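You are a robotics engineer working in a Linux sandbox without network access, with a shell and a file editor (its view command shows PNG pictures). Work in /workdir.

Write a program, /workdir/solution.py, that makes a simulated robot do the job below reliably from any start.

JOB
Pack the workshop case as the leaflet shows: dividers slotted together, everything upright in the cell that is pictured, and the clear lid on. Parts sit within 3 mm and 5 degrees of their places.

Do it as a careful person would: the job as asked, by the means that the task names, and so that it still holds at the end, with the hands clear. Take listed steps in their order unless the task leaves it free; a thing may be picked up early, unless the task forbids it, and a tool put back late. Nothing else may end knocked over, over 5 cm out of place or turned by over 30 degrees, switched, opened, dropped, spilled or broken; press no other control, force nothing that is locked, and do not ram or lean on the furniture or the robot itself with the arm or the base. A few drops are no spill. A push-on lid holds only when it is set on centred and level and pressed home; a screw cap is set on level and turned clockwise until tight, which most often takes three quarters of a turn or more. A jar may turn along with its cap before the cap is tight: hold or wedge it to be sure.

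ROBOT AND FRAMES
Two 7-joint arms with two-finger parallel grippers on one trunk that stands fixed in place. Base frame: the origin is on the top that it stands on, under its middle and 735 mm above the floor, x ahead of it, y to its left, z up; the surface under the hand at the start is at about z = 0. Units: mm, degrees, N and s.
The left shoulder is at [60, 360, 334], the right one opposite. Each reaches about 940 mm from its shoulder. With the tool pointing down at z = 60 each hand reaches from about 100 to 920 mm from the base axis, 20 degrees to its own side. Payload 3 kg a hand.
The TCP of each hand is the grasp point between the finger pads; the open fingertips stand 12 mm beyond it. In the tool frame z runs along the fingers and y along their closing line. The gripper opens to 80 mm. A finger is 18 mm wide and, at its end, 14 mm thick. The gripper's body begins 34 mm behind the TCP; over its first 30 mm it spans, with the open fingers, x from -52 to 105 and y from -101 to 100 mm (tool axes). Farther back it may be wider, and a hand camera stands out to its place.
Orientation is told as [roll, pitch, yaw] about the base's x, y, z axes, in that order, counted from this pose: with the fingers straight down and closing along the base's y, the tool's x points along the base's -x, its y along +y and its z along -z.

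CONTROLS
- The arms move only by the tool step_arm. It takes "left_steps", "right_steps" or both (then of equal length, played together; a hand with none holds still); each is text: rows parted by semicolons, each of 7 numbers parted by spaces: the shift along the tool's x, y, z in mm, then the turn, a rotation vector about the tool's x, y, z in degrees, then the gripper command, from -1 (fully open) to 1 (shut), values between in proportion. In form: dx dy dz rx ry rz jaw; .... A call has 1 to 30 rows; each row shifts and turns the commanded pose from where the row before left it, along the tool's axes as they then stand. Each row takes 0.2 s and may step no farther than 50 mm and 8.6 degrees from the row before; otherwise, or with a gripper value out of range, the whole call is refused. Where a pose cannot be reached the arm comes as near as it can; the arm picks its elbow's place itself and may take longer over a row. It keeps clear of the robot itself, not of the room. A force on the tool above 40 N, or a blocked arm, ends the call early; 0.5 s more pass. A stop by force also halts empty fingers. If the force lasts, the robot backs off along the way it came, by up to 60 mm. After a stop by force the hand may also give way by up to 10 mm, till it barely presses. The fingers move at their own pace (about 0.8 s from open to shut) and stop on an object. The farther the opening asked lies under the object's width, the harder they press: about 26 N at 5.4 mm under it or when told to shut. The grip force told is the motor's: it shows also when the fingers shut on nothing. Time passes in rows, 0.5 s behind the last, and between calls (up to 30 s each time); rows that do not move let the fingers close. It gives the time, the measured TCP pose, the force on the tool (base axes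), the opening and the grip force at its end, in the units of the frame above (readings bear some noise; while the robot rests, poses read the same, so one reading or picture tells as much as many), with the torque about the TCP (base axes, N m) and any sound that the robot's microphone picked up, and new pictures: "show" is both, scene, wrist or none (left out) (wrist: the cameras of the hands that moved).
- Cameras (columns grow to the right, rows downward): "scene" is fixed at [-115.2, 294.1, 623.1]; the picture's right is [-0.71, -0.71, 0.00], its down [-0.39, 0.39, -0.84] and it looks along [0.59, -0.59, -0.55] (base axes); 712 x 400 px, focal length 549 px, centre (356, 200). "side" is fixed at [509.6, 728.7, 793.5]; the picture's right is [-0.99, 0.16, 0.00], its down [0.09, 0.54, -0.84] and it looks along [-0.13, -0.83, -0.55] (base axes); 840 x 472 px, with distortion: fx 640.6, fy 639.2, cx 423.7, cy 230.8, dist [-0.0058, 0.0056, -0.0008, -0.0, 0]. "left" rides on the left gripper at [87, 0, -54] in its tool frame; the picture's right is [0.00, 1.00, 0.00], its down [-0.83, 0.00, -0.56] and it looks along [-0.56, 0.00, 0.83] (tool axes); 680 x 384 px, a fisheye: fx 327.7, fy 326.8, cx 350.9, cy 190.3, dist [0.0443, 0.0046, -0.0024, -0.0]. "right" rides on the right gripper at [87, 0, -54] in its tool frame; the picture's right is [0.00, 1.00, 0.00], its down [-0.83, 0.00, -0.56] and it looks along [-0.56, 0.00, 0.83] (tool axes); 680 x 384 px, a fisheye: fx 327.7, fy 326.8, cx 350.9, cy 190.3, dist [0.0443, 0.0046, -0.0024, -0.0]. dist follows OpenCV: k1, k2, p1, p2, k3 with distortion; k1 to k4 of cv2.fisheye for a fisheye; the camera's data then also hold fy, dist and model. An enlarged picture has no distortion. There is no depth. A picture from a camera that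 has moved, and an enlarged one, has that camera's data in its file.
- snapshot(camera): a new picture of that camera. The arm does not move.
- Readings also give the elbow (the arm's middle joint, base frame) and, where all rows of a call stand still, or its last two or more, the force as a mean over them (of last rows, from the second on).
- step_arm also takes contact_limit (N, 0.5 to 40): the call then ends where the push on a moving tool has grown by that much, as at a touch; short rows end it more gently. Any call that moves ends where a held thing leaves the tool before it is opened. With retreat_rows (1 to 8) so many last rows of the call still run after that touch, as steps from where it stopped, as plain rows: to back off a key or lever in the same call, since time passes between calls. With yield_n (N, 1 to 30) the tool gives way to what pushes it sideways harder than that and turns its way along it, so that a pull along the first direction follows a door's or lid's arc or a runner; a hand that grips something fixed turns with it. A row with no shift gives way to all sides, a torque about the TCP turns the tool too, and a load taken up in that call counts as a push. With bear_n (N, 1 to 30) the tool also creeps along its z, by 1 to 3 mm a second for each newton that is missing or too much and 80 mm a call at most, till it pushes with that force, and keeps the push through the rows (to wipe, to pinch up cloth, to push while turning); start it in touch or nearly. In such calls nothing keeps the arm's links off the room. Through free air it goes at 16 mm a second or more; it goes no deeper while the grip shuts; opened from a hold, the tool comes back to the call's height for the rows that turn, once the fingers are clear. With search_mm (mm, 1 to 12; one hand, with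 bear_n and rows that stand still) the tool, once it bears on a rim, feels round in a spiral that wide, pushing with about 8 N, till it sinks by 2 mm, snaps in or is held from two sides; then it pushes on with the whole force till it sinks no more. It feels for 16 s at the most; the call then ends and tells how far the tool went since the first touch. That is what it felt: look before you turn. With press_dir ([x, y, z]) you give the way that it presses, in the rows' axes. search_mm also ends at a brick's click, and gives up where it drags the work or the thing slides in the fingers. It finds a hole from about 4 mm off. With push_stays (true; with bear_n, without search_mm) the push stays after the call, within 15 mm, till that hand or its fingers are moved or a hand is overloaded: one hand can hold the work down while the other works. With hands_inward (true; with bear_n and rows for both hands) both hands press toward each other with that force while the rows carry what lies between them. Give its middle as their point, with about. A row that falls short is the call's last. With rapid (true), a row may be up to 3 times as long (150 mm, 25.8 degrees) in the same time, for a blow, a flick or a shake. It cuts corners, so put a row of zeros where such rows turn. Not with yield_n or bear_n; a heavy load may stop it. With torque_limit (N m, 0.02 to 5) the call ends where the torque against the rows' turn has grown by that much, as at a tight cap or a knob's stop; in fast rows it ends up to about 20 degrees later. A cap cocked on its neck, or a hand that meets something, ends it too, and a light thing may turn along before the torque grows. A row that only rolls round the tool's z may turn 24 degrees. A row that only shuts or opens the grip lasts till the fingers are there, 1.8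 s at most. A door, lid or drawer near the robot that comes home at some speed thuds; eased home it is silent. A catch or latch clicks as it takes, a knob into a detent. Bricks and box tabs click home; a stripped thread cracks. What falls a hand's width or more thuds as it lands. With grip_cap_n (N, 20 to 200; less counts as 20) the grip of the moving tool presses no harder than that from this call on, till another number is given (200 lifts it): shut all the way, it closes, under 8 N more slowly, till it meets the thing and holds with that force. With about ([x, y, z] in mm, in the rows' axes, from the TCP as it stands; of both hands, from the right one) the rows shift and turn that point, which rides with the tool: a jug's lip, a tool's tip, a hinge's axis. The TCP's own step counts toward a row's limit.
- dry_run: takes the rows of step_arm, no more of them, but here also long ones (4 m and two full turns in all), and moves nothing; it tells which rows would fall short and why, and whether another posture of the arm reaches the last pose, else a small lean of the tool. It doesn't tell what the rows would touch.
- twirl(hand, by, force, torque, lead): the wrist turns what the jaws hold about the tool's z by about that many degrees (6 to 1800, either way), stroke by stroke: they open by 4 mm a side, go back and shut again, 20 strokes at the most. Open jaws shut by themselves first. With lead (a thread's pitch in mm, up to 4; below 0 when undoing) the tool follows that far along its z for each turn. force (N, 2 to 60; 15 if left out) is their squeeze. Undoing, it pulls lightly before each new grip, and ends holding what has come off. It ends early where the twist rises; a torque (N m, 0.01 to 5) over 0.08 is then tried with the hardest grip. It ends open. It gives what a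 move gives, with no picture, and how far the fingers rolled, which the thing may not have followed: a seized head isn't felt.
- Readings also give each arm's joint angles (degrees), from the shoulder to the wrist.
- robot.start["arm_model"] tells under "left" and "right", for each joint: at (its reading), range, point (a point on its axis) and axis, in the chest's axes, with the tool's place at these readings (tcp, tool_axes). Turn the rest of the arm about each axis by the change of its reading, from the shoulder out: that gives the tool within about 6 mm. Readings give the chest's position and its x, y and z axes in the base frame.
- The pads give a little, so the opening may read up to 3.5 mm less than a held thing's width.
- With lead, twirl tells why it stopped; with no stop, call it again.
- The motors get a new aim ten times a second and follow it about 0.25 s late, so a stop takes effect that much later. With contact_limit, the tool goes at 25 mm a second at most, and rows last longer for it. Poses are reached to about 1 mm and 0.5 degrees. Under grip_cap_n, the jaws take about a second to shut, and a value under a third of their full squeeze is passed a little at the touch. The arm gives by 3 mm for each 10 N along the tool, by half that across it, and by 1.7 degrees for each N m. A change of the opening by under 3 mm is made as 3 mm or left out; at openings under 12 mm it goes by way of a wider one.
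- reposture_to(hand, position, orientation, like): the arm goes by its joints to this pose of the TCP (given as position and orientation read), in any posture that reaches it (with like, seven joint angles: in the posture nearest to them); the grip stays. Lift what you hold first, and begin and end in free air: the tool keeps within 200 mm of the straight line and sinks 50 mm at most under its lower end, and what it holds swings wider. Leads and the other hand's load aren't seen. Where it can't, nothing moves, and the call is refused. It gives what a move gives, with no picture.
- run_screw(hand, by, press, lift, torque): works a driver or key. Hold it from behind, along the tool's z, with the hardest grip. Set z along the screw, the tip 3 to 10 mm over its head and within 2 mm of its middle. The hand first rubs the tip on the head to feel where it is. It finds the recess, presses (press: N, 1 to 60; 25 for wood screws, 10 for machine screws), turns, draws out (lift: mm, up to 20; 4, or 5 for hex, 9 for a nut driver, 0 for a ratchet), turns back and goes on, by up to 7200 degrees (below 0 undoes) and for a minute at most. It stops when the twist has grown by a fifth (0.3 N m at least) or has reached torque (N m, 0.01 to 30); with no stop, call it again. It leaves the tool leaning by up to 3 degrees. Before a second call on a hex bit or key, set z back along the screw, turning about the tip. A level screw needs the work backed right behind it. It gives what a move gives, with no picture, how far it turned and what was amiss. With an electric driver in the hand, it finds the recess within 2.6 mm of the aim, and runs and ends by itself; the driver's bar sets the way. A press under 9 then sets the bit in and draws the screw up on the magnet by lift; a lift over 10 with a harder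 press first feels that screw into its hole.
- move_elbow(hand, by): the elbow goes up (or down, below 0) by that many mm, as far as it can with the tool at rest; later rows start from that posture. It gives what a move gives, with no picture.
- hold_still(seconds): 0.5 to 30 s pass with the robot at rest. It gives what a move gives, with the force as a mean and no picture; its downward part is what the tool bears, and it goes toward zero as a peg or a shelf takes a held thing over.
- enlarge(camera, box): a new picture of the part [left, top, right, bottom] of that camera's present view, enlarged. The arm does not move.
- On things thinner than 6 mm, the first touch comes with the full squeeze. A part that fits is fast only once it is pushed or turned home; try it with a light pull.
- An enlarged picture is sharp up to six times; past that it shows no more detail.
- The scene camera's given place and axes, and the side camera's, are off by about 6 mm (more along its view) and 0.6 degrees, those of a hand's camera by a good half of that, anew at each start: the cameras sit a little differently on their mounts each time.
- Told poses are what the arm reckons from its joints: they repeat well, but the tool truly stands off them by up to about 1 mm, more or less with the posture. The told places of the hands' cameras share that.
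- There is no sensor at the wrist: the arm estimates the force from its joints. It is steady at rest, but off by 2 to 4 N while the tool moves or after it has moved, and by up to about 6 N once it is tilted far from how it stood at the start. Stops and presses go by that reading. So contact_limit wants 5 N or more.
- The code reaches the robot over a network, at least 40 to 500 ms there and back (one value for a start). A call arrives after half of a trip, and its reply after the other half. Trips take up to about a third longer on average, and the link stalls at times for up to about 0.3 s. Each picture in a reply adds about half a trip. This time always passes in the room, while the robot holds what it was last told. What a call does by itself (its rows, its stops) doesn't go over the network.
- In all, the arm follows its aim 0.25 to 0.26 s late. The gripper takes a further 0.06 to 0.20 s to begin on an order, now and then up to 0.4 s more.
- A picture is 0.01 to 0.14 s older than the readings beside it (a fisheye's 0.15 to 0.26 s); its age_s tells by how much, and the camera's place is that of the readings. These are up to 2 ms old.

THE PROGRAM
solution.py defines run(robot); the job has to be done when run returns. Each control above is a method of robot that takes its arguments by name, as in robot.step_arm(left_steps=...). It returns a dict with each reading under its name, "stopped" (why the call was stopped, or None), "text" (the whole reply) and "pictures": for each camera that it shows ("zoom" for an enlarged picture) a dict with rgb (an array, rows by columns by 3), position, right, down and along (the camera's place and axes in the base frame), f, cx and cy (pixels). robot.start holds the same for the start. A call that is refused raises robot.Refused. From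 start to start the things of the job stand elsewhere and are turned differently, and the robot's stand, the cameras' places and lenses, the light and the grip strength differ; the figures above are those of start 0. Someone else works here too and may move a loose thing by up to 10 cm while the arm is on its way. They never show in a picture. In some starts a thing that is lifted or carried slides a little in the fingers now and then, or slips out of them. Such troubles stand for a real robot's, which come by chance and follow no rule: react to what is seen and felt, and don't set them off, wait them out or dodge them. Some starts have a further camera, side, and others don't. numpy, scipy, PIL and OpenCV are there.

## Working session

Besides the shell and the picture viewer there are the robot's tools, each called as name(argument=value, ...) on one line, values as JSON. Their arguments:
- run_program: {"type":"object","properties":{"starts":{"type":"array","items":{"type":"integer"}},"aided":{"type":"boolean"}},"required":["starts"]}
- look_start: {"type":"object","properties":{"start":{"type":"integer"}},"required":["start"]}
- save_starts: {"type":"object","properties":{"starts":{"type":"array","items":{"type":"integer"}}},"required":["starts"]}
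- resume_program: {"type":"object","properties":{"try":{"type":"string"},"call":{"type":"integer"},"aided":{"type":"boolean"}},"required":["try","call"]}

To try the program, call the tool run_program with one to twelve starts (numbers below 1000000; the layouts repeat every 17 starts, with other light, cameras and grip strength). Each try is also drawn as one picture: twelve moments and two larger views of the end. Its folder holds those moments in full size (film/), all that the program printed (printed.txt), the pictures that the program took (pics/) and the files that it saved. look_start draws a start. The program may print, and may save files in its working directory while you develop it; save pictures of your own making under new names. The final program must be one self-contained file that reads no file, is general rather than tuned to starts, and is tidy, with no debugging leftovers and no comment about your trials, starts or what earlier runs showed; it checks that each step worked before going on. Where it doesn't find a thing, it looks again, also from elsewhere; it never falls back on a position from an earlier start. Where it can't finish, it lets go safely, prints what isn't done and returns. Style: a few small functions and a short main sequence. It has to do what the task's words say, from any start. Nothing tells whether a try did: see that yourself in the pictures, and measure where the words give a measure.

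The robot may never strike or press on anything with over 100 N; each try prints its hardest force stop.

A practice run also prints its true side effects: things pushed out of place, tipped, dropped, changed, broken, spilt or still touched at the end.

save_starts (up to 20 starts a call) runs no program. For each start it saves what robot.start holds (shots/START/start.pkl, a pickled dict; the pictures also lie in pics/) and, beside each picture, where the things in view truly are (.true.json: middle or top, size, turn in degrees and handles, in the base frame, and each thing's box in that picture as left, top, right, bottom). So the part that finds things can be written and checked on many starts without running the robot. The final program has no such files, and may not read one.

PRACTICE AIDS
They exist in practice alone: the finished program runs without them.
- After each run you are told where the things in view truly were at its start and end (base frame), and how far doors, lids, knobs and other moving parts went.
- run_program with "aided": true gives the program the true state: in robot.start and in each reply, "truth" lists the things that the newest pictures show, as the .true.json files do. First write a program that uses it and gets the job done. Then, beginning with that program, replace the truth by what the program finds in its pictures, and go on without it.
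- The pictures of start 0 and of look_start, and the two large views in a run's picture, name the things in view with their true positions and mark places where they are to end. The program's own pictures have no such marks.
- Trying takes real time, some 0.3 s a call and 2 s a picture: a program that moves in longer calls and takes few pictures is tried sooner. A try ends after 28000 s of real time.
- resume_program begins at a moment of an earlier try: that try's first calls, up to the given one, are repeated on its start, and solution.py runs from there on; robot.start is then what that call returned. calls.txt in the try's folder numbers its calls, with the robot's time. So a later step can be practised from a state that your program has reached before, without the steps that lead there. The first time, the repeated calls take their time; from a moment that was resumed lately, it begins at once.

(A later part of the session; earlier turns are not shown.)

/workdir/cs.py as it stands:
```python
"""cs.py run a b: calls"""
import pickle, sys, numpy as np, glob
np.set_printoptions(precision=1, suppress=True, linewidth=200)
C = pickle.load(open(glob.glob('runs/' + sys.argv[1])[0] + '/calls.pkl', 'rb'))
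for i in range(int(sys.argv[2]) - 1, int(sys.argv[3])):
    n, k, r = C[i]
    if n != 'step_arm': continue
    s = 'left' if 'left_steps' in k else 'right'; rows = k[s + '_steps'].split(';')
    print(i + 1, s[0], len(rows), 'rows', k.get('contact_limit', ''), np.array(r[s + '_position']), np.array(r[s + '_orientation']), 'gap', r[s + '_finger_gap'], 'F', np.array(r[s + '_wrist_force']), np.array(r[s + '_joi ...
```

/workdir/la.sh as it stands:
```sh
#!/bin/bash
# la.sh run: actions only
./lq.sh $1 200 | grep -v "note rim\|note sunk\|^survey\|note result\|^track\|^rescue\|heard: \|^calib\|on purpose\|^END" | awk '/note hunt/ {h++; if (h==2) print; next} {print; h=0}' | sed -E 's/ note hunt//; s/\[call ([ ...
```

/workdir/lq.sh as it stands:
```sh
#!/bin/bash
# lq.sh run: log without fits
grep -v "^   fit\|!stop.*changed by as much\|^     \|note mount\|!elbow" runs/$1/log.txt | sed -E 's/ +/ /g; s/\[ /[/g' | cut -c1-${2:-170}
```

run_program(starts=[0,1,2,6,7,9], aided=true)

```text
start 0: the program ran to its end; ended at 1106 s after 574 calls; force stops 0; side effects: none; picture: runs/041_start0/film.png
truly, at the start (base frame, mm): workshop case middle [307.0, -370.0, 25.0], turned -90.0 degrees; long divider middle [402.0, -205.0, 22.0], turned 0.0 degrees; short divider middle [457.0, -155.0, 22.0], turned 0.0 degrees; short divider middle [457.0, -105.0, 22.0], turned 0.0 degrees; short divider middle [322.0, -155.0, 22.0], turned 0.0 degrees; pink note cube middle [492.0, -550.0, 31.0], turned -90.0 degrees; yellow note cube middle [327.0, -632.0, 31.0], turned -90.0 degrees; green note cube middle [242.0, -550.0, 31.0], turned -90.0 degrees; blue note cube middle [492.0, -632.0, 31.0], turned -90.0 degrees; pin tub middle [409.0, -632.0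, 31.0], turned -90.0 degrees; timer middle [327.0, -550.0, 28.0], turned -90.0 degrees; magnet tub middle [232.0, -102.0, 31.0], turned -90.0 degrees; red sticker roll middle [409.0, -550.0, 19.0], turned -90.0 degrees; green sticker roll middle [242.0, -632.0, 19.0], turned -90.0 degrees; clear lid middle [467.0, -370.0, 37.0], turned -90.0 degrees; blue ink cartridge middle [487.0, 15.0, 60.0], turned -90.0 degrees
truly, at the end (base frame, mm): workshop case middle [304.0, -372.0, 25.0], turned -91.0 degrees; long divider middle [304.0, -372.0, 28.0], turned -90.0 degrees; short divider middle [305.0, -316.0, 28.0], turned -1.0 degrees; short divider middle [303.0, -428.0, 28.0], turned -1.0 degrees; short divider middle [304.0, -372.0, 28.0], turned 0.0 degrees; pink note cube middle [333.0, -288.0, 37.0], turned -90.0 degrees; yellow note cube middle [333.0, -344.0, 37.0], turned -91.0 degrees; green note cube middle [332.0, -401.0, 37.0], turned -91.0 degrees; blue note cube middle [330.0, -456.0, 37.0], turned -1.0 degrees; pin tub middle [276.0, -287.0, 37.0], turned 20.0 degrees; timer middle [276.0, -345.0, 34.0], turned -90.0 degrees; magnet tub middle [232.0, -102.0, 31.0], turned -90.0 degrees; red sticker roll middle [273.0, -401.0, 38.0], turned -130.0 degrees; green sticker roll middle [242.0, -632.0, 19.0], turned -90.0 degrees; clear lid middle [467.0, -370.0, 37.0], turned -90.0 degrees; red barrel middle [487.0, 265.0, 55.0], turned -90.0 degrees
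dropped on purpose
dropped on purpose
dropped on purpose
the red roll is not where it was looked for
the red roll is not where it was looked for
the red roll is not where it was looked for
the red roll is not where it was looked for
Not packed: red roll, magnet tub, green roll, lid

start 1: the program ran to its end; ended at 1572 s after 677 calls; force stops 1, the hardest at 40 N; side effects: none; picture: runs/041_start1/film.png
truly, at the start (base frame, mm): workshop case middle [250.0, -363.0, 25.0], turned -89.0 degrees; long divider middle [343.0, -197.0, 22.0], turned 1.0 degrees; short divider middle [397.0, -146.0, 22.0], turned 1.0 degrees; short divider middle [396.0, -96.0, 22.0], turned 1.0 degrees; short divider middle [262.0, -148.0, 22.0], turned 1.0 degrees; pink note cube middle [437.0, -541.0, 31.0], turned -89.0 degrees; yellow note cube middle [273.0, -625.0, 31.0], turned -89.0 degrees; green note cube middle [187.0, -544.0, 31.0], turned -89.0 degrees; blue note cube middle [438.0, -623.0, 31.0], turned -89.0 degrees; pin tub middle [355.0, -624.0, 31.0], turned -89.0 degrees; timer middle [272.0, -543.0, 28.0], turned -89.0 degrees; magnet tub middle [171.0, -96.0, 31.0], turned -89.0 degrees; red sticker roll middle [354.0, -542.0, 19.0], turned -89.0 degrees; green sticker roll middle [188.0, -626.0, 19.0], turned -89.0 degrees; clear lid middle [410.0, -361.0, 37.0], turned -89.0 degrees; blue ink cartridge middle [487.0, 15.0, 60.0], turned -90.0 degrees
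truly, at the end (base frame, mm): workshop case middle [273.0, -362.0, 25.0], turned -89.0 degrees; long divider middle [274.0, -362.0, 28.0], turned -89.0 degrees; short divider middle [273.0, -306.0, 28.0], turned 1.0 degrees; short divider middle [350.0, -59.0, 10.0], turned 3.0 degrees; short divider middle [262.0, -148.0, 22.0], turned 1.0 degrees; pink note cube middle [437.0, -540.0, 31.0], turned -89.0 degrees; yellow note cube middle [273.0, -625.0, 31.0], turned -89.0 degrees; green note cube middle [187.0, -544.0, 31.0], turned -89.0 degrees; blue note cube middle [438.0, -622.0, 31.0], turned -89.0 degrees; pin tub middle [355.0, -624.0, 31.0], turned -89.0 degrees; timer middle [272.0, -543.0, 28.0], turned -89.0 degrees; magnet tub middle [171.0, -96.0, 31.0], turned -89.0 degrees; red sticker roll middle [354.0, -542.0, 19.0], turned -89.0 degrees; green sticker roll middle [188.0, -626.0, 19.0], turned -89.0 degrees; clear lid middle [410.0, -361.0, 37.0], turned -89.0 degrees; red barrel middle [487.0, 265.0, 55.0], turned -90.0 degrees
the short divider has left the hand
the short divider has left the hand
the short divider is not where it was looked for
the short divider is not where it was looked for
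no grip brings the short divider to its place
Not packed: short divider, short divider, pink cube, yellow cube, green cube, blue cube, pin tub, timer, red roll, magnet tub, green roll, lid

start 2: the program ran to its end; ended at 1658 s after 874 calls; force stops 0; side effects: none; picture: runs/041_start2/film.png
truly, at the start (base frame, mm): workshop case middle [287.0, -369.0, 25.0], turned -89.0 degrees; long divider middle [379.0, -203.0, 22.0], turned 1.0 degrees; short divider middle [433.0, -152.0, 22.0], turned 1.0 degrees; short divider middle [432.0, -102.0, 22.0], turned 1.0 degrees; short divider middle [298.0, -154.0, 22.0], turned 1.0 degrees; pink note cube middle [475.0, -546.0, 31.0], turned -89.0 degrees; yellow note cube middle [312.0, -631.0, 31.0], turned -89.0 degrees; green note cube middle [225.0, -550.0, 31.0], turned -89.0 degrees; blue note cube middle [477.0, -628.0, 31.0], turned -89.0 degrees; pin tub middle [394.0, -629.0, 31.0], turned -89.0 degrees; timer middle [310.0, -549.0, 28.0], turned -89.0 degrees; magnet tub middle [207.0, -103.0, 31.0], turned -89.0 degrees; red sticker roll middle [392.0, -547.0, 19.0], turned -89.0 degrees; green sticker roll middle [227.0, -632.0, 19.0], turned -89.0 degrees; clear lid middle [447.0, -366.0, 37.0], turned -89.0 degrees; blue ink cartridge middle [487.0, 15.0, 60.0], turned -90.0 degrees
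truly, at the end (base frame, mm): workshop case middle [287.0, -370.0, 25.0], turned -89.0 degrees; long divider middle [287.0, -370.0, 28.0], turned -89.0 degrees; short divider middle [287.0, -370.0, 28.0], turned 0.0 degrees; short divider middle [288.0, -426.0, 28.0], turned 1.0 degrees; short divider middle [287.0, -314.0, 28.0], turned 0.0 degrees; pink note cube middle [315.0, -285.0, 37.0], turned -89.0 degrees; yellow note cube middle [315.0, -342.0, 37.0], turned -179.0 degrees; green note cube middle [315.0, -398.0, 37.0], turned -90.0 degrees; blue note cube middle [317.0, -452.0, 37.0], turned 91.0 degrees; pin tub middle [258.0, -286.0, 37.0], turned -74.0 degrees; timer middle [258.0, -342.0, 34.0], turned -89.0 degrees; magnet tub middle [259.0, -454.0, 37.0], turned -68.0 degrees; red sticker roll middle [259.0, -398.0, 25.0], turned 114.0 degrees; green sticker roll middle [98.0, -460.0, 11.0], turned -106.0 degrees; clear lid middle [447.0, -366.0, 37.0], turned -89.0 degrees; red barrel middle [487.0, 265.0, 55.0], turned -90.0 degrees
the pink cube has left the hand
dropped on purpose
dropped on purpose
the timer is not where it was looked for
dropped on purpose
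dropped on purpose
dropped on purpose
the green roll is not where it was looked for
the green roll is not where it was looked for
the green roll is not where it was looked for
the green roll is not where it was looked for
Not packed: green roll, lid

start 6: the program ran to its end; ended at 2707 s after 1545 calls; force stops 2, the hardest at 40 N; side effects: none; picture: runs/041_start6/film.png
truly, at the start (base frame, mm): workshop case middle [307.0, -370.0, 25.0], turned -90.0 degrees; long divider middle [402.0, -205.0, 22.0], turned 0.0 degrees; short divider middle [457.0, -155.0, 22.0], turned 0.0 degrees; short divider middle [457.0, -105.0, 22.0], turned 0.0 degrees; short divider middle [322.0, -155.0, 22.0], turned 0.0 degrees; pink note cube middle [492.0, -550.0, 31.0], turned -90.0 degrees; yellow note cube middle [327.0, -632.0, 31.0], turned -90.0 degrees; green note cube middle [242.0, -550.0, 31.0], turned -90.0 degrees; blue note cube middle [492.0, -632.0, 31.0], turned -90.0 degrees; pin tub middle [409.0, -632.0, 31.0], turned -90.0 degrees; timer middle [327.0, -550.0, 28.0], turned -90.0 degrees; magnet tub middle [232.0, -102.0, 31.0], turned -90.0 degrees; red sticker roll middle [409.0, -550.0, 19.0], turned -90.0 degrees; green sticker roll middle [242.0, -632.0, 19.0], turned -90.0 degrees; clear lid middle [467.0, -370.0, 37.0], turned -90.0 degrees; blue ink cartridge middle [487.0, 15.0, 60.0], turned -90.0 degrees
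truly, at the end (base frame, mm): workshop case middle [305.0, -364.0, 25.0], turned -90.0 degrees; long divider middle [306.0, -364.0, 28.0], turned -90.0 degrees; short divider middle [306.0, -364.0, 28.0], turned 0.0 degrees; short divider middle [306.0, -421.0, 28.0], turned 0.0 degrees; short divider middle [306.0, -308.0, 28.0], turned 0.0 degrees; pink note cube middle [335.0, -282.0, 37.0], turned -90.0 degrees; yellow note cube middle [334.0, -336.0, 37.0], turned -91.0 degrees; green note cube middle [333.0, -393.0, 37.0], turned -90.0 degrees; blue note cube middle [333.0, -448.0, 37.0], turned 0.0 degrees; pin tub middle [278.0, -280.0, 37.0], turned -68.0 degrees; timer middle [276.0, -337.0, 34.0], turned -91.0 degrees; magnet tub middle [277.0, -449.0, 37.0], turned -167.0 degrees; red sticker roll middle [276.0, -390.0, 25.0], turned -96.0 degrees; green sticker roll middle [277.0, -392.0, 47.0], turned -83.0 degrees; clear lid middle [521.0, -344.0, 37.0], turned -90.0 degrees; red barrel middle [487.0, 265.0, 55.0], turned -90.0 degrees
dropped on purpose
dropped on purpose
dropped on purpose
dropped on purpose
dropped on purpose
dropped on purpose
the lid is not where it was looked for
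the lid is not where it was looked for
the lid is not where it was looked for
the lid is not where it was looked for
Not packed: lid

start 7: the program ran to its end; ended at 1907 s after 1112 calls; force stops 0; side effects: none; picture: runs/041_start7/film.png
truly, at the start (base frame, mm): workshop case middle [307.0, -370.0, 25.0], turned -90.0 degrees; long divider middle [402.0, -205.0, 22.0], turned 0.0 degrees; short divider middle [457.0, -155.0, 22.0], turned 0.0 degrees; short divider middle [457.0, -105.0, 22.0], turned 0.0 degrees; short divider middle [322.0, -155.0, 22.0], turned 0.0 degrees; pink note cube middle [492.0, -550.0, 31.0], turned -90.0 degrees; yellow note cube middle [327.0, -632.0, 31.0], turned -90.0 degrees; green note cube middle [242.0, -550.0, 31.0], turned -90.0 degrees; blue note cube middle [492.0, -632.0, 31.0], turned -90.0 degrees; pin tub middle [409.0, -632.0, 31.0], turned -90.0 degrees; timer middle [327.0, -550.0, 28.0], turned -90.0 degrees; magnet tub middle [232.0, -102.0, 31.0], turned -90.0 degrees; red sticker roll middle [409.0, -550.0, 19.0], turned -90.0 degrees; green sticker roll middle [242.0, -632.0, 19.0], turned -90.0 degrees; clear lid middle [467.0, -370.0, 37.0], turned -90.0 degrees; blue ink cartridge middle [487.0, 15.0, 60.0], turned -90.0 degrees
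truly, at the end (base frame, mm): workshop case middle [304.0, -370.0, 25.0], turned -91.0 degrees; long divider middle [305.0, -370.0, 28.0], turned -91.0 degrees; short divider middle [305.0, -370.0, 28.0], turned -1.0 degrees; short divider middle [304.0, -426.0, 28.0], turned -1.0 degrees; short divider middle [306.0, -314.0, 28.0], turned -1.0 degrees; pink note cube middle [334.0, -287.0, 37.0], turned -91.0 degrees; yellow note cube middle [333.0, -343.0, 37.0], turned -91.0 degrees; green note cube middle [333.0, -399.0, 37.0], turned -91.0 degrees; blue note cube middle [330.0, -454.0, 37.0], turned -1.0 degrees; pin tub middle [278.0, -286.0, 37.0], turned -130.0 degrees; timer middle [276.0, -342.0, 34.0], turned -91.0 degrees; magnet tub middle [273.0, -453.0, 37.0], turned -90.0 degrees; red sticker roll middle [276.0, -397.0, 25.0], turned -89.0 degrees; green sticker roll middle [276.0, -397.0, 47.0], turned 116.0 degrees; clear lid middle [356.0, 12.0, 55.0], turned 55.0 degrees; red barrel middle [487.0, 265.0, 55.0], turned -90.0 degrees
dropped on purpose
the right arm did not get where it should: stopped in row 3 (right hand): the held thing left the tool; the commanded pose is now the measured one
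the pin tub has left the hand
dropped on purpose
the right arm did not get where it should: stopped in row 2 (right hand): the held thing left the tool; the commanded pose is now the measured one
the red roll has left the hand
dropped on purpose
dropped on purpose
dropped on purpose
something is in the way where the lid was to stand
dropped on purpose
the lid is not where it was looked for
the lid is not where it was looked for
the lid is not where it was looked for
Not packed: lid

start 9: the program ran to its end; ended at 823 s after 452 calls; force stops 0; side effects: none; picture: runs/041_start9/film.png
truly, at the start (base frame, mm): workshop case middle [307.0, -370.0, 25.0], turned -90.0 degrees; long divider middle [402.0, -205.0, 22.0], turned 0.0 degrees; short divider middle [457.0, -155.0, 22.0], turned 0.0 degrees; short divider middle [457.0, -105.0, 22.0], turned 0.0 degrees; short divider middle [322.0, -155.0, 22.0], turned 0.0 degrees; pink note cube middle [492.0, -550.0, 31.0], turned -90.0 degrees; yellow note cube middle [327.0, -632.0, 31.0], turned -90.0 degrees; green note cube middle [242.0, -550.0, 31.0], turned -90.0 degrees; blue note cube middle [492.0, -632.0, 31.0], turned -90.0 degrees; pin tub middle [409.0, -632.0, 31.0], turned -90.0 degrees; timer middle [327.0, -550.0, 28.0], turned -90.0 degrees; magnet tub middle [232.0, -102.0, 31.0], turned -90.0 degrees; red sticker roll middle [409.0, -550.0, 19.0], turned -90.0 degrees; green sticker roll middle [242.0, -632.0, 19.0], turned -90.0 degrees; clear lid middle [467.0, -370.0, 37.0], turned -90.0 degrees; blue ink cartridge middle [487.0, 15.0, 60.0], turned -90.0 degrees
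truly, at the end (base frame, mm): workshop case middle [305.0, -371.0, 25.0], turned -90.0 degrees; long divider middle [306.0, -371.0, 28.0], turned -90.0 degrees; short divider middle [306.0, -371.0, 28.0], turned 0.0 degrees; short divider middle [306.0, -427.0, 28.0], turned 0.0 degrees; short divider middle [306.0, -314.0, 28.0], turned 0.0 degrees; pink note cube middle [334.0, -286.0, 37.0], turned -90.0 degrees; yellow note cube middle [335.0, -342.0, 37.0], turned -90.0 degrees; green note cube middle [334.0, -399.0, 37.0], turned -90.0 degrees; blue note cube middle [333.0, -455.0, 37.0], turned 0.0 degrees; pin tub middle [233.0, -192.0, 31.0], turned -97.0 degrees; timer middle [326.0, -550.0, 28.0], turned -89.0 degrees; magnet tub middle [232.0, -101.0, 31.0], turned -90.0 degrees; red sticker roll middle [419.0, -562.0, 19.0], turned -91.0 degrees; green sticker roll middle [242.0, -632.0, 19.0], turned -90.0 degrees; clear lid middle [467.0, -370.0, 37.0], turned -90.0 degrees; red barrel middle [487.0, 265.0, 55.0], turned -90.0 degrees
dropped on purpose
the pin tub has left the hand
something is in the way where the pin tub was to stand
it found no way there; nothing moved
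it found no way there; nothing moved
something is in the way where the pin tub was to stand
Not packed: pin tub, timer, red roll, magnet tub, green roll, lid
```

```bash
cd /workdir; echo S1; ./la.sh 041_start1 150 | sed -n '4,60p'; echo S9; ./lq.sh 041_start9 170 | sed -n '/^pick.*pin tub/,$p' | head -50
```

```text
S1
PACKED long divider
pick @75 short divider right yaw 0 lean 16 off [30. 0. -1.9] gap 15
put_in @85 right short divider gap 2.5 yaw 1 drop 0.0
PACKED short divider
pick @107 short divider right yaw 1 lean 20 off [24. 0. -1.6] gap 15
put_in @116 right short divider gap 2.6 yaw 0 drop 0.0
 !stop call 117 stopped in row 4 (right hand): the held thing left the tool; the commanded pose is now the measured one
 TROUBLE call 117 the short divider has left the hand
 short divider [395.6 -95.1 35.5 -9.0 0.0 -179.3] 0.8 True TRUE [396.0, -95.0] top 36.0 yaw 1.0 tilt 5
pick @151 short divider right yaw 1 lean 24 off [-24. 0. -1.3] gap 15
 !stop call 158 stopped in row 3 (right hand): the held thing left the tool; the commanded pose is now the measured one
 TROUBLE call 158 the short divider has left the hand
 TROUBLE call 180 the short divider is not where it was looked for
 short divider [397.3 -75.5 15.1 -16.4 -0.2 1.6] 0.8 False TRUE [398.0, -75.0] top 20.0 yaw 2.0 tilt 110
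nudge @212 short divider
 short divider [371.3 -74.8 11. 0. 0. 0.9] 0.8 False TRUE [372.0, -74.0] top 11.0 yaw 1.0 tilt 90
nudge @238 short divider
 short divider [372.6 -72.9 11. 0. 0. 4.7] 0.8 False TRUE [373.0, -72.0] top 11.0 yaw 5.0 tilt 90
nudge @267 short divider
 short divider [372.5 -72.9 11. 0. 0. 4.7] 0.8 False TRUE [373.0, -72.0] top 11.0 yaw 5.0 tilt 90
nudge @293 short divider
 short divider [348.4 -72.5 11. 0. 0. -2.9] 0.9 False TRUE [349.0, -72.0] top 11.0 yaw -3.0 tilt 90
nudge @319 short divider
 short divider [370.8 -71.2 11. 0. 0. -1.9] 0.8 False TRUE [371.0, -70.0] top 11.0 yaw -2.0 tilt 90
nudge @347 short divider
 short divider [374.9 -69.4 11. 0. 0. -2.4] 0.8 False TRUE [375.0, -68.0] top 11.0 yaw -2.0 tilt 90
nudge @373 short divider
 short divider [349.3 -74.3 11. 0. 0. -2.3] 0.9 False TRUE [350.0, -74.0] top 11.0 yaw -2.0 tilt 90
nudge @399 short divider
 short divider [350.7 -74. 11. 0. 0. -2.3] 0.9 False TRUE [351.0, -73.0] top 11.0 yaw -2.0 tilt 90
nudge @427 short divider
 short divider [349.2 -74.6 11. 0. 0. 0.5] 0.9 False TRUE [350.0, -74.0] top 11.0 yaw 1.0 tilt 90
nudge @454 short divider
 short divider [327.0 -75.3 11. 0. 0. 0.6] 0.9 False TRUE [327.0, -75.0] top 11.0 yaw 1.0 tilt 90
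nudge @482 short divider
 !stop call 485 stopped in row 7 (right hand): the force on the tool passed its limit at 40 N (the readings are from after the stop); the commanded po
 short divider [353.3 -75.7 11. 0. 0. 6.9] 0.9 False TRUE [354.0, -75.0] top 11.0 yaw 7.0 tilt 90
nudge @508 short divider
 short divider [368.4 -69.7 11. 0. 0. 7. ] 0.8 False TRUE [369.0, -69.0] top 11.0 yaw 7.0 tilt 90
nudge @536 short divider
 short divider [364.1 -66.6 11. 0. 0. 5.0] 0.8 False TRUE [364.0, -66.0] top 11.0 yaw 5.0 tilt 90
nudge @562 short divider
 short divider [377.4 -71.1 11.4 8.7 0.4 4.5] 0.5 True TRUE [377.0, -58.0] top 11.0 yaw 5.0 tilt 90
nudge @590 short divider
 short divider [377.2 -71.1 11.1 -7.7 -0.0 -174.6] 0.5 True TRUE [377.0, -58.0] top 11.0 yaw 5.0 tilt 90
nudge @615 short divider
 TROUBLE call 629 the short divider is not where it was looked for
 short divider [350.2 -72.1 36. 0. 0. 2.8] 0.5 True TRUE [350.0, -59.0] top 11.0 yaw 3.0 tilt 90
make_way @661 short divider
 TROUBLE call 661 no grip brings the short divider to its place
GAVE UP short divider
S9
pick [call 283 t 425] pin tub right yaw 90 lean 32 off [0. 0. 0.95] twist 0 gap 62
put_in [call 292 t 440] right pin tub gap 48.3 yaw 30 drop 0.9
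DROP pin tub 5 8 14
 TROUBLE call 297 dropped on purpose
survey [call 301 t 451]
track_down [call 310 t 462] pin tub
survey [call 310 t 462]
 note hunt pin tub [381.66 -539.43 50.17 28.18 58.95 -41.58] 0.6 True TRUE [375.0, -520.0] top 79.0 yaw -118.0 tilt 61
 note hunt pin tub [381.05 -538.49 49.61 -62.43 7.97 -162.04] 0.8 True TRUE [375.0, -520.0] top 79.0 yaw -118.0 tilt 61
 note result [252.33 103.95 3.39 34.1 ]
rescue [call 331 t 509] pin tub
pick [call 331 t 509] pin tub right yaw -86 lean 40 off [0. 0. -10.02] twist 0 gap 62.0
 !stop call 338 stopped in row 3 (right hand): the held thing left the tool; the commanded pose is now the measured one
 TROUBLE call 338 the pin tub has left the hand
survey [call 342 t 555]
track_down [call 351 t 567] pin tub
survey [call 351 t 567]
 note hunt pin tub [376.3 -539.13 32.7 147.77 84.27 57.29] 0.6 True TRUE [376.0, -519.0] top 62.0 yaw -173.0 tilt 89
 note hunt pin tub [375.37 -540.84 34.03 -87.9 44.42 178.99] 0.6 True TRUE [376.0, -519.0] top 62.0 yaw -173.0 tilt 89
 note result [254.32 98.46 -0.86 60.7 ]
rescue [call 372 t 615] pin tub
pick [call 372 t 615] pin tub right yaw -93 lean 28 off [0. 0. -15.13] twist 0 gap 62.0
set_down [call 379 t 653] right pin tub gap 46.4
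track_down [call 385 t 668] pin tub
survey [call 385 t 668]
 note hunt pin tub [342.46 -603.49 32.84 96.9 72.71 -172.37] 0.6 True TRUE [344.0, -626.0] top 61.0 yaw 12.0 tilt 89
 note hunt pin tub [343.28 -603.63 33.25 89.68 -13.66 -177.41] 0.7 True TRUE [344.0, -626.0] top 61.0 yaw 12.0 tilt 89
 note result [317.65 66.62 2.89 55.45]
rescue [call 408 t 714] pin tub
pick [call 408 t 714] pin tub right yaw -87 lean 52 off [0. 0. -13.72] twist 0 gap 62.0
set_down [call 415 t 751] right pin tub gap 48.3
 TROUBLE call 418 something is in the way where the pin tub was to stand
survey [call 420 t 764]
survey [call 423 t 770]
survey [call 426 t 773]
GAVE UP pin tub
set_down [call 439 t 799] right pin tub gap 48.3
END t 822.6 calls 450 real 1054
```

```bash
cd /workdir; echo S6; ./lq.sh 041_start6 170 | sed -n '/^pick.* lid/,$p' | grep -v "^survey" | head -40; echo S7; ./lq.sh 041_start7 170 | sed -n '/^pick.* lid/,$p' | grep -v "^survey" | head -60; echo S0; ./la.sh 041_start0 | tail -12;  ./lq.sh 041_start0 | grep hunt | tail -4
```

```text
S6
pick [call 873 t 1547] lid left yaw -270 lean 20 off [14. 0. -3.65] twist 0 gap 26
put_in [call 883 t 1567] left lid gap 14.1 yaw -270 drop 0.0
DROP lid 1 4 9
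 TROUBLE call 888 dropped on purpose
track_down [call 902 t 1595] lid
 note hunt lid [469.7 -370.94 62.31 7.85 1.25 89.99] 0.8 True TRUE [466.0, -370.0] top 65.0 yaw -90.0 tilt 0
 note hunt lid [469.43 -369.9 64.26 -8.77 0.34 -89.92] 0.7 True TRUE [466.0, -370.0] top 65.0 yaw -90.0 tilt 0
 note result [4.68 163.48 0.24 35.64]
rescue [call 923 t 1628] lid
nudge [call 923 t 1628] lid
track_down [call 928 t 1644] lid
 note hunt lid [484.1 -343.78 42.3 71.17 3.49 89.11] 0.8 True TRUE [468.0, -345.0] top 65.0 yaw -90.0 tilt 0
 note hunt lid [470.95 -344.86 64.23 -9.01 -0.06 -90.29] 0.7 True TRUE [468.0, -345.0] top 65.0 yaw -90.0 tilt 0
 note result [-20.1 165.04 -0.08 35.69]
rescue [call 949 t 1674] lid
nudge [call 949 t 1674] lid
track_down [call 954 t 1689] lid
 note hunt lid [465.56 -368.6 63.12 -6.31 -3.14 -90.84] 0.8 True TRUE [463.0, -369.0] top 65.0 yaw -90.0 tilt 0
 note hunt lid [457.74 -366.46 50.28 55.8 -2.42 -90.15] 0.7 True TRUE [463.0, -369.0] top 65.0 yaw -90.0 tilt 0
 note result [1.61 152.03 0.03 89.44]
rescue [call 975 t 1721] lid
nudge [call 975 t 1721] lid
track_down [call 980 t 1736] lid
 note hunt lid [470.86 -369.38 60.29 7.9 10.49 88.18] 0.8 True TRUE [467.0, -370.0] top 65.0 yaw -91.0 tilt 0
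 note hunt lid [470.23 -370.55 64.51 7.82 -1.59 90.37] 0.7 True TRUE [467.0, -370.0] top 65.0 yaw -91.0 tilt 0
 note result [5.67 164.22 0.6 36.93]
rescue [call 1001 t 1767] lid
nudge [call 1001 t 1767] lid
track_down [call 1006 t 1782] lid
 note hunt lid [481.96 -395.46 49.12 -70.97 4.89 -88.48] 0.9 True TRUE [468.0, -396.0] top 65.0 yaw -90.0 tilt 0
 note hunt lid [463.12 -395.68 46.29 -64.11 1.58 89.31] 0.8 True TRUE [468.0, -396.0] top 65.0 yaw -90.0 tilt 0
 note result [30.7 157.44 -0.5 92.07]
rescue [call 1027 t 1813] lid
nudge [call 1027 t 1813] lid
 !stop call 1030 stopped in row 7 (right hand): the force on the tool passed its limit at 40 N (the readings are from after the stop); the commanded pose is now the measu
track_down [call 1032 t 1826] lid
 note hunt lid [484.72 -388.65 39.55 74.47 -2.72 90.74] 0.9 True TRUE [468.0, -388.0] top 65.0 yaw -90.0 tilt 0
 note hunt lid [472. -388.28 64.3 -9.35 0.81 -89.41] 0.7 True TRUE [468.0, -388.0] top 65.0 yaw -90.0 tilt 0
 note result [23.56 165.92 0.67 38.44]
rescue [call 1053 t 1856] lid
S7
pick [call 908 t 1556] lid left yaw -271 lean 24 off [0. 0. -3.38] twist 0 gap 26
set_down [call 916 t 1578] left lid gap 13.9
track_down [call 922 t 1588] lid
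 note hunt lid [463.54 -366.38 63.32 7. 1.98 88.26] 0.8 True TRUE [461.0, -366.0] top 65.0 yaw -91.0 tilt 0
 note hunt lid [463.59 -365.96 62.22 11.71 -0.09 88.62] 0.7 True TRUE [461.0, -366.0] top 65.0 yaw -91.0 tilt 0
 note result [-7.03 158.49 -0.16 41.6 ]
rescue [call 944 t 1624] lid
nudge [call 944 t 1624] lid
track_down [call 949 t 1640] lid
 note hunt lid [452.66 -362.37 61.01 6.17 -5.39 88.06] 0.8 True TRUE [450.0, -361.0] top 65.0 yaw -93.0 tilt 0
 note hunt lid [447.92 -359.08 67.89 -5.77 6.52 87.05] 0.7 True TRUE [450.0, -361.0] top 65.0 yaw -93.0 tilt 0
 note result [-13.86 142.88 -1.64 43.43]
rescue [call 970 t 1669] lid
pick [call 970 t 1669] lid left yaw -272 lean 16 off [0. 0. -3.98] twist 0 gap 26
set_down [call 978 t 1692] left lid gap 13.9
track_down [call 984 t 1702] lid
 note hunt lid [451.94 -356.74 65. 0. 0. -91.03] 0.7 True TRUE [449.0, -356.0] top 65.0 yaw -91.0 tilt 0
 note hunt lid [446.94 -353.99 66.9 5.55 -7.28 -90.4 ] 0.7 True TRUE [449.0, -356.0] top 65.0 yaw -91.0 tilt 0
 note result [-18.71 141.94 0.79 45.53]
rescue [call 1007 t 1738] lid
pick [call 1007 t 1738] lid left yaw -270 lean 16 off [0. 0. -3.98] twist 0 gap 26
set_down [call 1015 t 1762] left lid gap 14.0
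 TROUBLE call 1017 something is in the way where the lid was to stand
put_in [call 1029 t 1785] left lid gap 14.0 yaw -272 drop 0.0
DROP lid 8 11 30
 !text call 1031 heard: thud
 TROUBLE call 1035 dropped on purpose
track_down [call 1049 t 1814] lid
 note hunt lid [291.87 -452.63 38.44 -17.79 8.2 -93.81] 0.2 True TRUE [356.0, 12.0] top 102.0 yaw 55.0 tilt 10
 TROUBLE call 1058 the lid is not where it was looked for
track_down [call 1069 t 1844] lid
 note hunt lid [295.71 -455.91 48.22 13.71 -15.33 86.45] 0.2 True TRUE [356.0, 12.0] top 102.0 yaw 55.0 tilt 10
 TROUBLE call 1078 the lid is not where it was looked for
track_down [call 1089 t 1872] lid
 note hunt lid [294.42 -456.43 37.84 10.24 -2.15 94.48] 0.2 True TRUE [356.0, 12.0] top 102.0 yaw 55.0 tilt 10
 TROUBLE call 1098 the lid is not where it was looked for
GAVE UP lid
END t 1907.2 calls 1112 real 2078
S0
put_in @425 right timer gap 49.5 yaw -0 drop 18.2
DROP timer 7 9 10
 timer [276.7 -345.5 54.0 0. 0. 89.3] 0.8 True TRUE [276.0, -346.0] top 54.0 yaw -91.0 tilt 0
PACKED timer
pick @464 red roll right yaw 15 lean 24 off [0. 0. 6.6] gap 62
put_in @473 right red roll gap 47.3 yaw 14 drop 26.4
DROP red roll 6 9 10
 TROUBLE call 500 the red roll is not where it was looked for
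 TROUBLE call 520 the red roll is not where it was looked for
 TROUBLE call 540 the red roll is not where it was looked for
 TROUBLE call 560 the red roll is not where it was looked for
GAVE UP red roll
 note hunt red roll [267.06 -395.3 41.81 -84.48 11.54 49.08] 0.2 True TRUE [273.0, -401.0] top 68.0 yaw -130.0 tilt 90
 note hunt red roll [267.73 -393.06 39.52 81.28 -60.29 -126.8 ] 0.2 True TRUE [273.0, -401.0] top 68.0 yaw -130.0 tilt 90
 note hunt red roll [281.17 -405.57 34.27 86.1 2.33 51.35] 0.2 True TRUE [273.0, -401.0] top 68.0 yaw -130.0 tilt 90
 note hunt red roll [267.29 -393.88 39.11 -84.28 31.5 51.46] 0.2 True TRUE [273.0, -401.0] top 68.0 yaw -130.0 tilt 90
```

```bash
cd /workdir; python3 cs.py 041_start9 412 432 j | cut -c1-200; grep -h "elbow call.*reposture" runs/0[34]*/log.txt | sed -E 's/ +/ /g' | cut -c1-130 | tail -8; python3 cs.py 041_start1 483 487; python3 cs.py 041_start6 1028 1031
```

```text
412 r 6 rows 7 [ 343.7 -612.4   37.4] [  1.2 -22.5 -87.9] gap 62.4 F [0.  0.3 0.8] [ 44.  49. -54. 150. 109.  16. -20.] 
413 r 1 rows  [ 343.7 -612.4   37.3] [  1.2 -22.5 -87.9] gap 48.3 F [0.  0.3 0.7] [ 44.  49. -54. 150. 109.  16. -20.] 
415 r 3 rows  [ 342.3 -611.8  137.3] [  1.4 -22.5 -88. ] gap 48.3 F [ 0.   0.  -0.6] [ 68.  36. -83. 162.  71.  16.   8.] 
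416 r 30 rows  [ 236.  -198.1  138.9] [ 0.  52.2 89.7] gap 48.3 F [-0.8 -1.1  0.4] [155.  42. -85. 157.  14.  70. -48.] 
417 r 2 rows  [ 236.3 -198.4  101.8] [ 0.  52.1 89.5] gap 48.3 F [-0.3 -1.2  0.5] [147.  42. -74. 156.  17.  65. -46.] 
418 r 9 rows 7 [ 233.7 -199.4   61.8] [ 0.  52.3 90.1] gap 48.3 F [-0.8 -2.2  0. ] [139.  44. -63. 154.  22.  60. -46.] stopped in row 9 (right hand): the force on the tool changed
419 l 1 rows  [400.7 249.7 359.5] [ -0.2  -0.1 -90. ] gap 14.4 F [-0.4  0.3  1.2] [ -3. -37.  18. 148.  12.  68. -83.] 
420 r 2 rows  [ 233.3 -198.3  140.4] [ 0.1 52.2 90.1] gap 48.3 F [-1.2 -2.1 -0.3] [157.  41. -86. 157.  13.  70. -47.] 
421 r 17 rows  [ 420.9 -380.5  230.5] [ 0.1 19.9  0. ] gap 48.3 F [-0.3 -0.6 -1.2] [ 106.   34. -111.  144.   28.   73.  -28.] 
422 l 1 rows  [400.8 249.7 359.5] [ -0.2  -0.1 -90. ] gap 14.4 F [-0.1  0.4  1.4] [ -3. -37.  18. 148.  12.  68. -83.] 
423 r 1 rows  [ 420.8 -380.4  230.5] [ 0.1 19.9  0.1] gap 48.3 F [-0.4 -0.7 -1.3] [ 106.   34. -111.  144.   28.   73.  -28.] 
424 r 5 rows  [ 420.2 -379.2  229. ] [-0.2 20.3 -0.1] gap 48.3 F [ 0.  -0.9 -0.9] [ 106.   34. -110.  144.   28.   73.  -27.] 
425 l 1 rows  [400.7 249.8 359.5] [ -0.2  -0.1 -90. ] gap 14.4 F [-0.1  0.4  1.4] [ -3. -37.  18. 148.  12.  68. -83.] 
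426 r 1 rows  [ 420.2 -379.2  229.1] [-0.2 20.3 -0.1] gap 48.3 F [ 0. -1. -1.] [ 106.   34. -110.  144.   28.   73.  -27.] 
427 r 5 rows  [ 419.4 -380.   229.9] [ 0.1 19.9  0.1] gap 48.3 F [-0.2 -0.1 -0.7] [ 107.   34. -111.  144.   28.   73.  -28.] 
429 r 9 rows  [ 424.4 -540.8  310.3] [-0.1 28.  -0.1] gap 48.3 F [ 1.2 -0.8 -2.3] [-10.  -7. -11. 127. -11.  86. -17.] 
432 r 8 rows  [ 425.3 -370.   310.3] [ 0.  28.  -0.1] gap 48.3 F [ 0.7 -2.1 -1.4] [ -1. -12.  -0. 133.  -1.  87.  -1.] 
 !elbow call 493 reposture_to [75.1, -359.0, 659.9] [-3.9, -11.9, 1.1, 145.8, -1.1, 66.1, -2.1]
 !elbow call 1069 reposture_to [74.9, -361.8, 659.9] [-1.9, -12.0, -0.9, 145.6, -1.2, 66.4, -2.1]
 !elbow call 1372 reposture_to [75.1, -360.1, 660.1] [-3.4, -12.0, 0.8, 145.6, -1.0, 66.4, -2.0]
 !elbow call 398 reposture_to [74.9, -360.1, 659.9] [-3.0, -12.0, 0.3, 145.7, -0.8, 66.4, -2.4]
 !elbow call 562 reposture_to [77.0, -359.9, 659.9] [-2.9, -11.7, 0.4, 145.7, -1.4, 66.3, -2.0]
 !elbow call 387 reposture_to [75.1, -363.0, 659.9] [-0.6, -11.9, -2.1, 145.6, -1.5, 66.5, -2.0]
 !elbow call 428 reposture_to [72.9, -362.0, 659.9] [-1.2, -12.4, -1.5, 146.1, -1.5, 66.2, -1.9]
 !elbow call 449 reposture_to [72.9, -361.1, 659.9] [-2.2, -12.4, -0.4, 145.9, -1.2, 66.3, -2.0]
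483 r 17 rows  [254.4 -48.6  50. ] [ 0.  -0.1 74.1] gap 0.0 F [-0.7  2.1 -0.5]  
484 r 5 rows 7 [254.8 -49.1  28. ] [ 0.1 -0.1 73.5] gap 0.0 F [-1.6  1.8 -0.9]  
485 r 8 rows 7 [254.7 -49.2  20.3] [ 0.1 -0.1 73.5] gap 0.0 F [ 0.   2.6 -2.7]  stopped in row 7 (right hand): the force on the tool passed 
486 r 11 rows 10 [283.6 -57.6  21.1] [ 0.1 -0.1 73.5] gap 0.0 F [-0.9  0.9 -2.6]  
487 r 2 rows  [283.1 -58.   71.5] [ 0.1 -0.1 73.5] gap 0.0 F [-0.6  3.  -3.1]  
1028 r 9 rows  [ 467.3 -455.5   84.1] [ 0.  16.4 -4.4] gap 0.0 F [-2.2 -0.4  2.3]  
1029 r 5 rows 7 [ 468.1 -454.9   62. ] [-0.1 16.  -4.8] gap 0.0 F [ 0.3 -0.5  2.3]  
1030 r 8 rows 7 [ 467.3 -455.4   55.2] [-0.1 16.  -4.8] gap 0.0 F [-1.6 -0.2  1.9]  stopped in row 7 (right hand): the force on the tool passed 
1031 r 12 rows 10 [ 468.7 -446.5   57.1] [ 0.  16.  -4.8] gap 0.0 F [-1.  -2.1  0.6]  stopped in row 7 (right hand): the force on the tool changed
```

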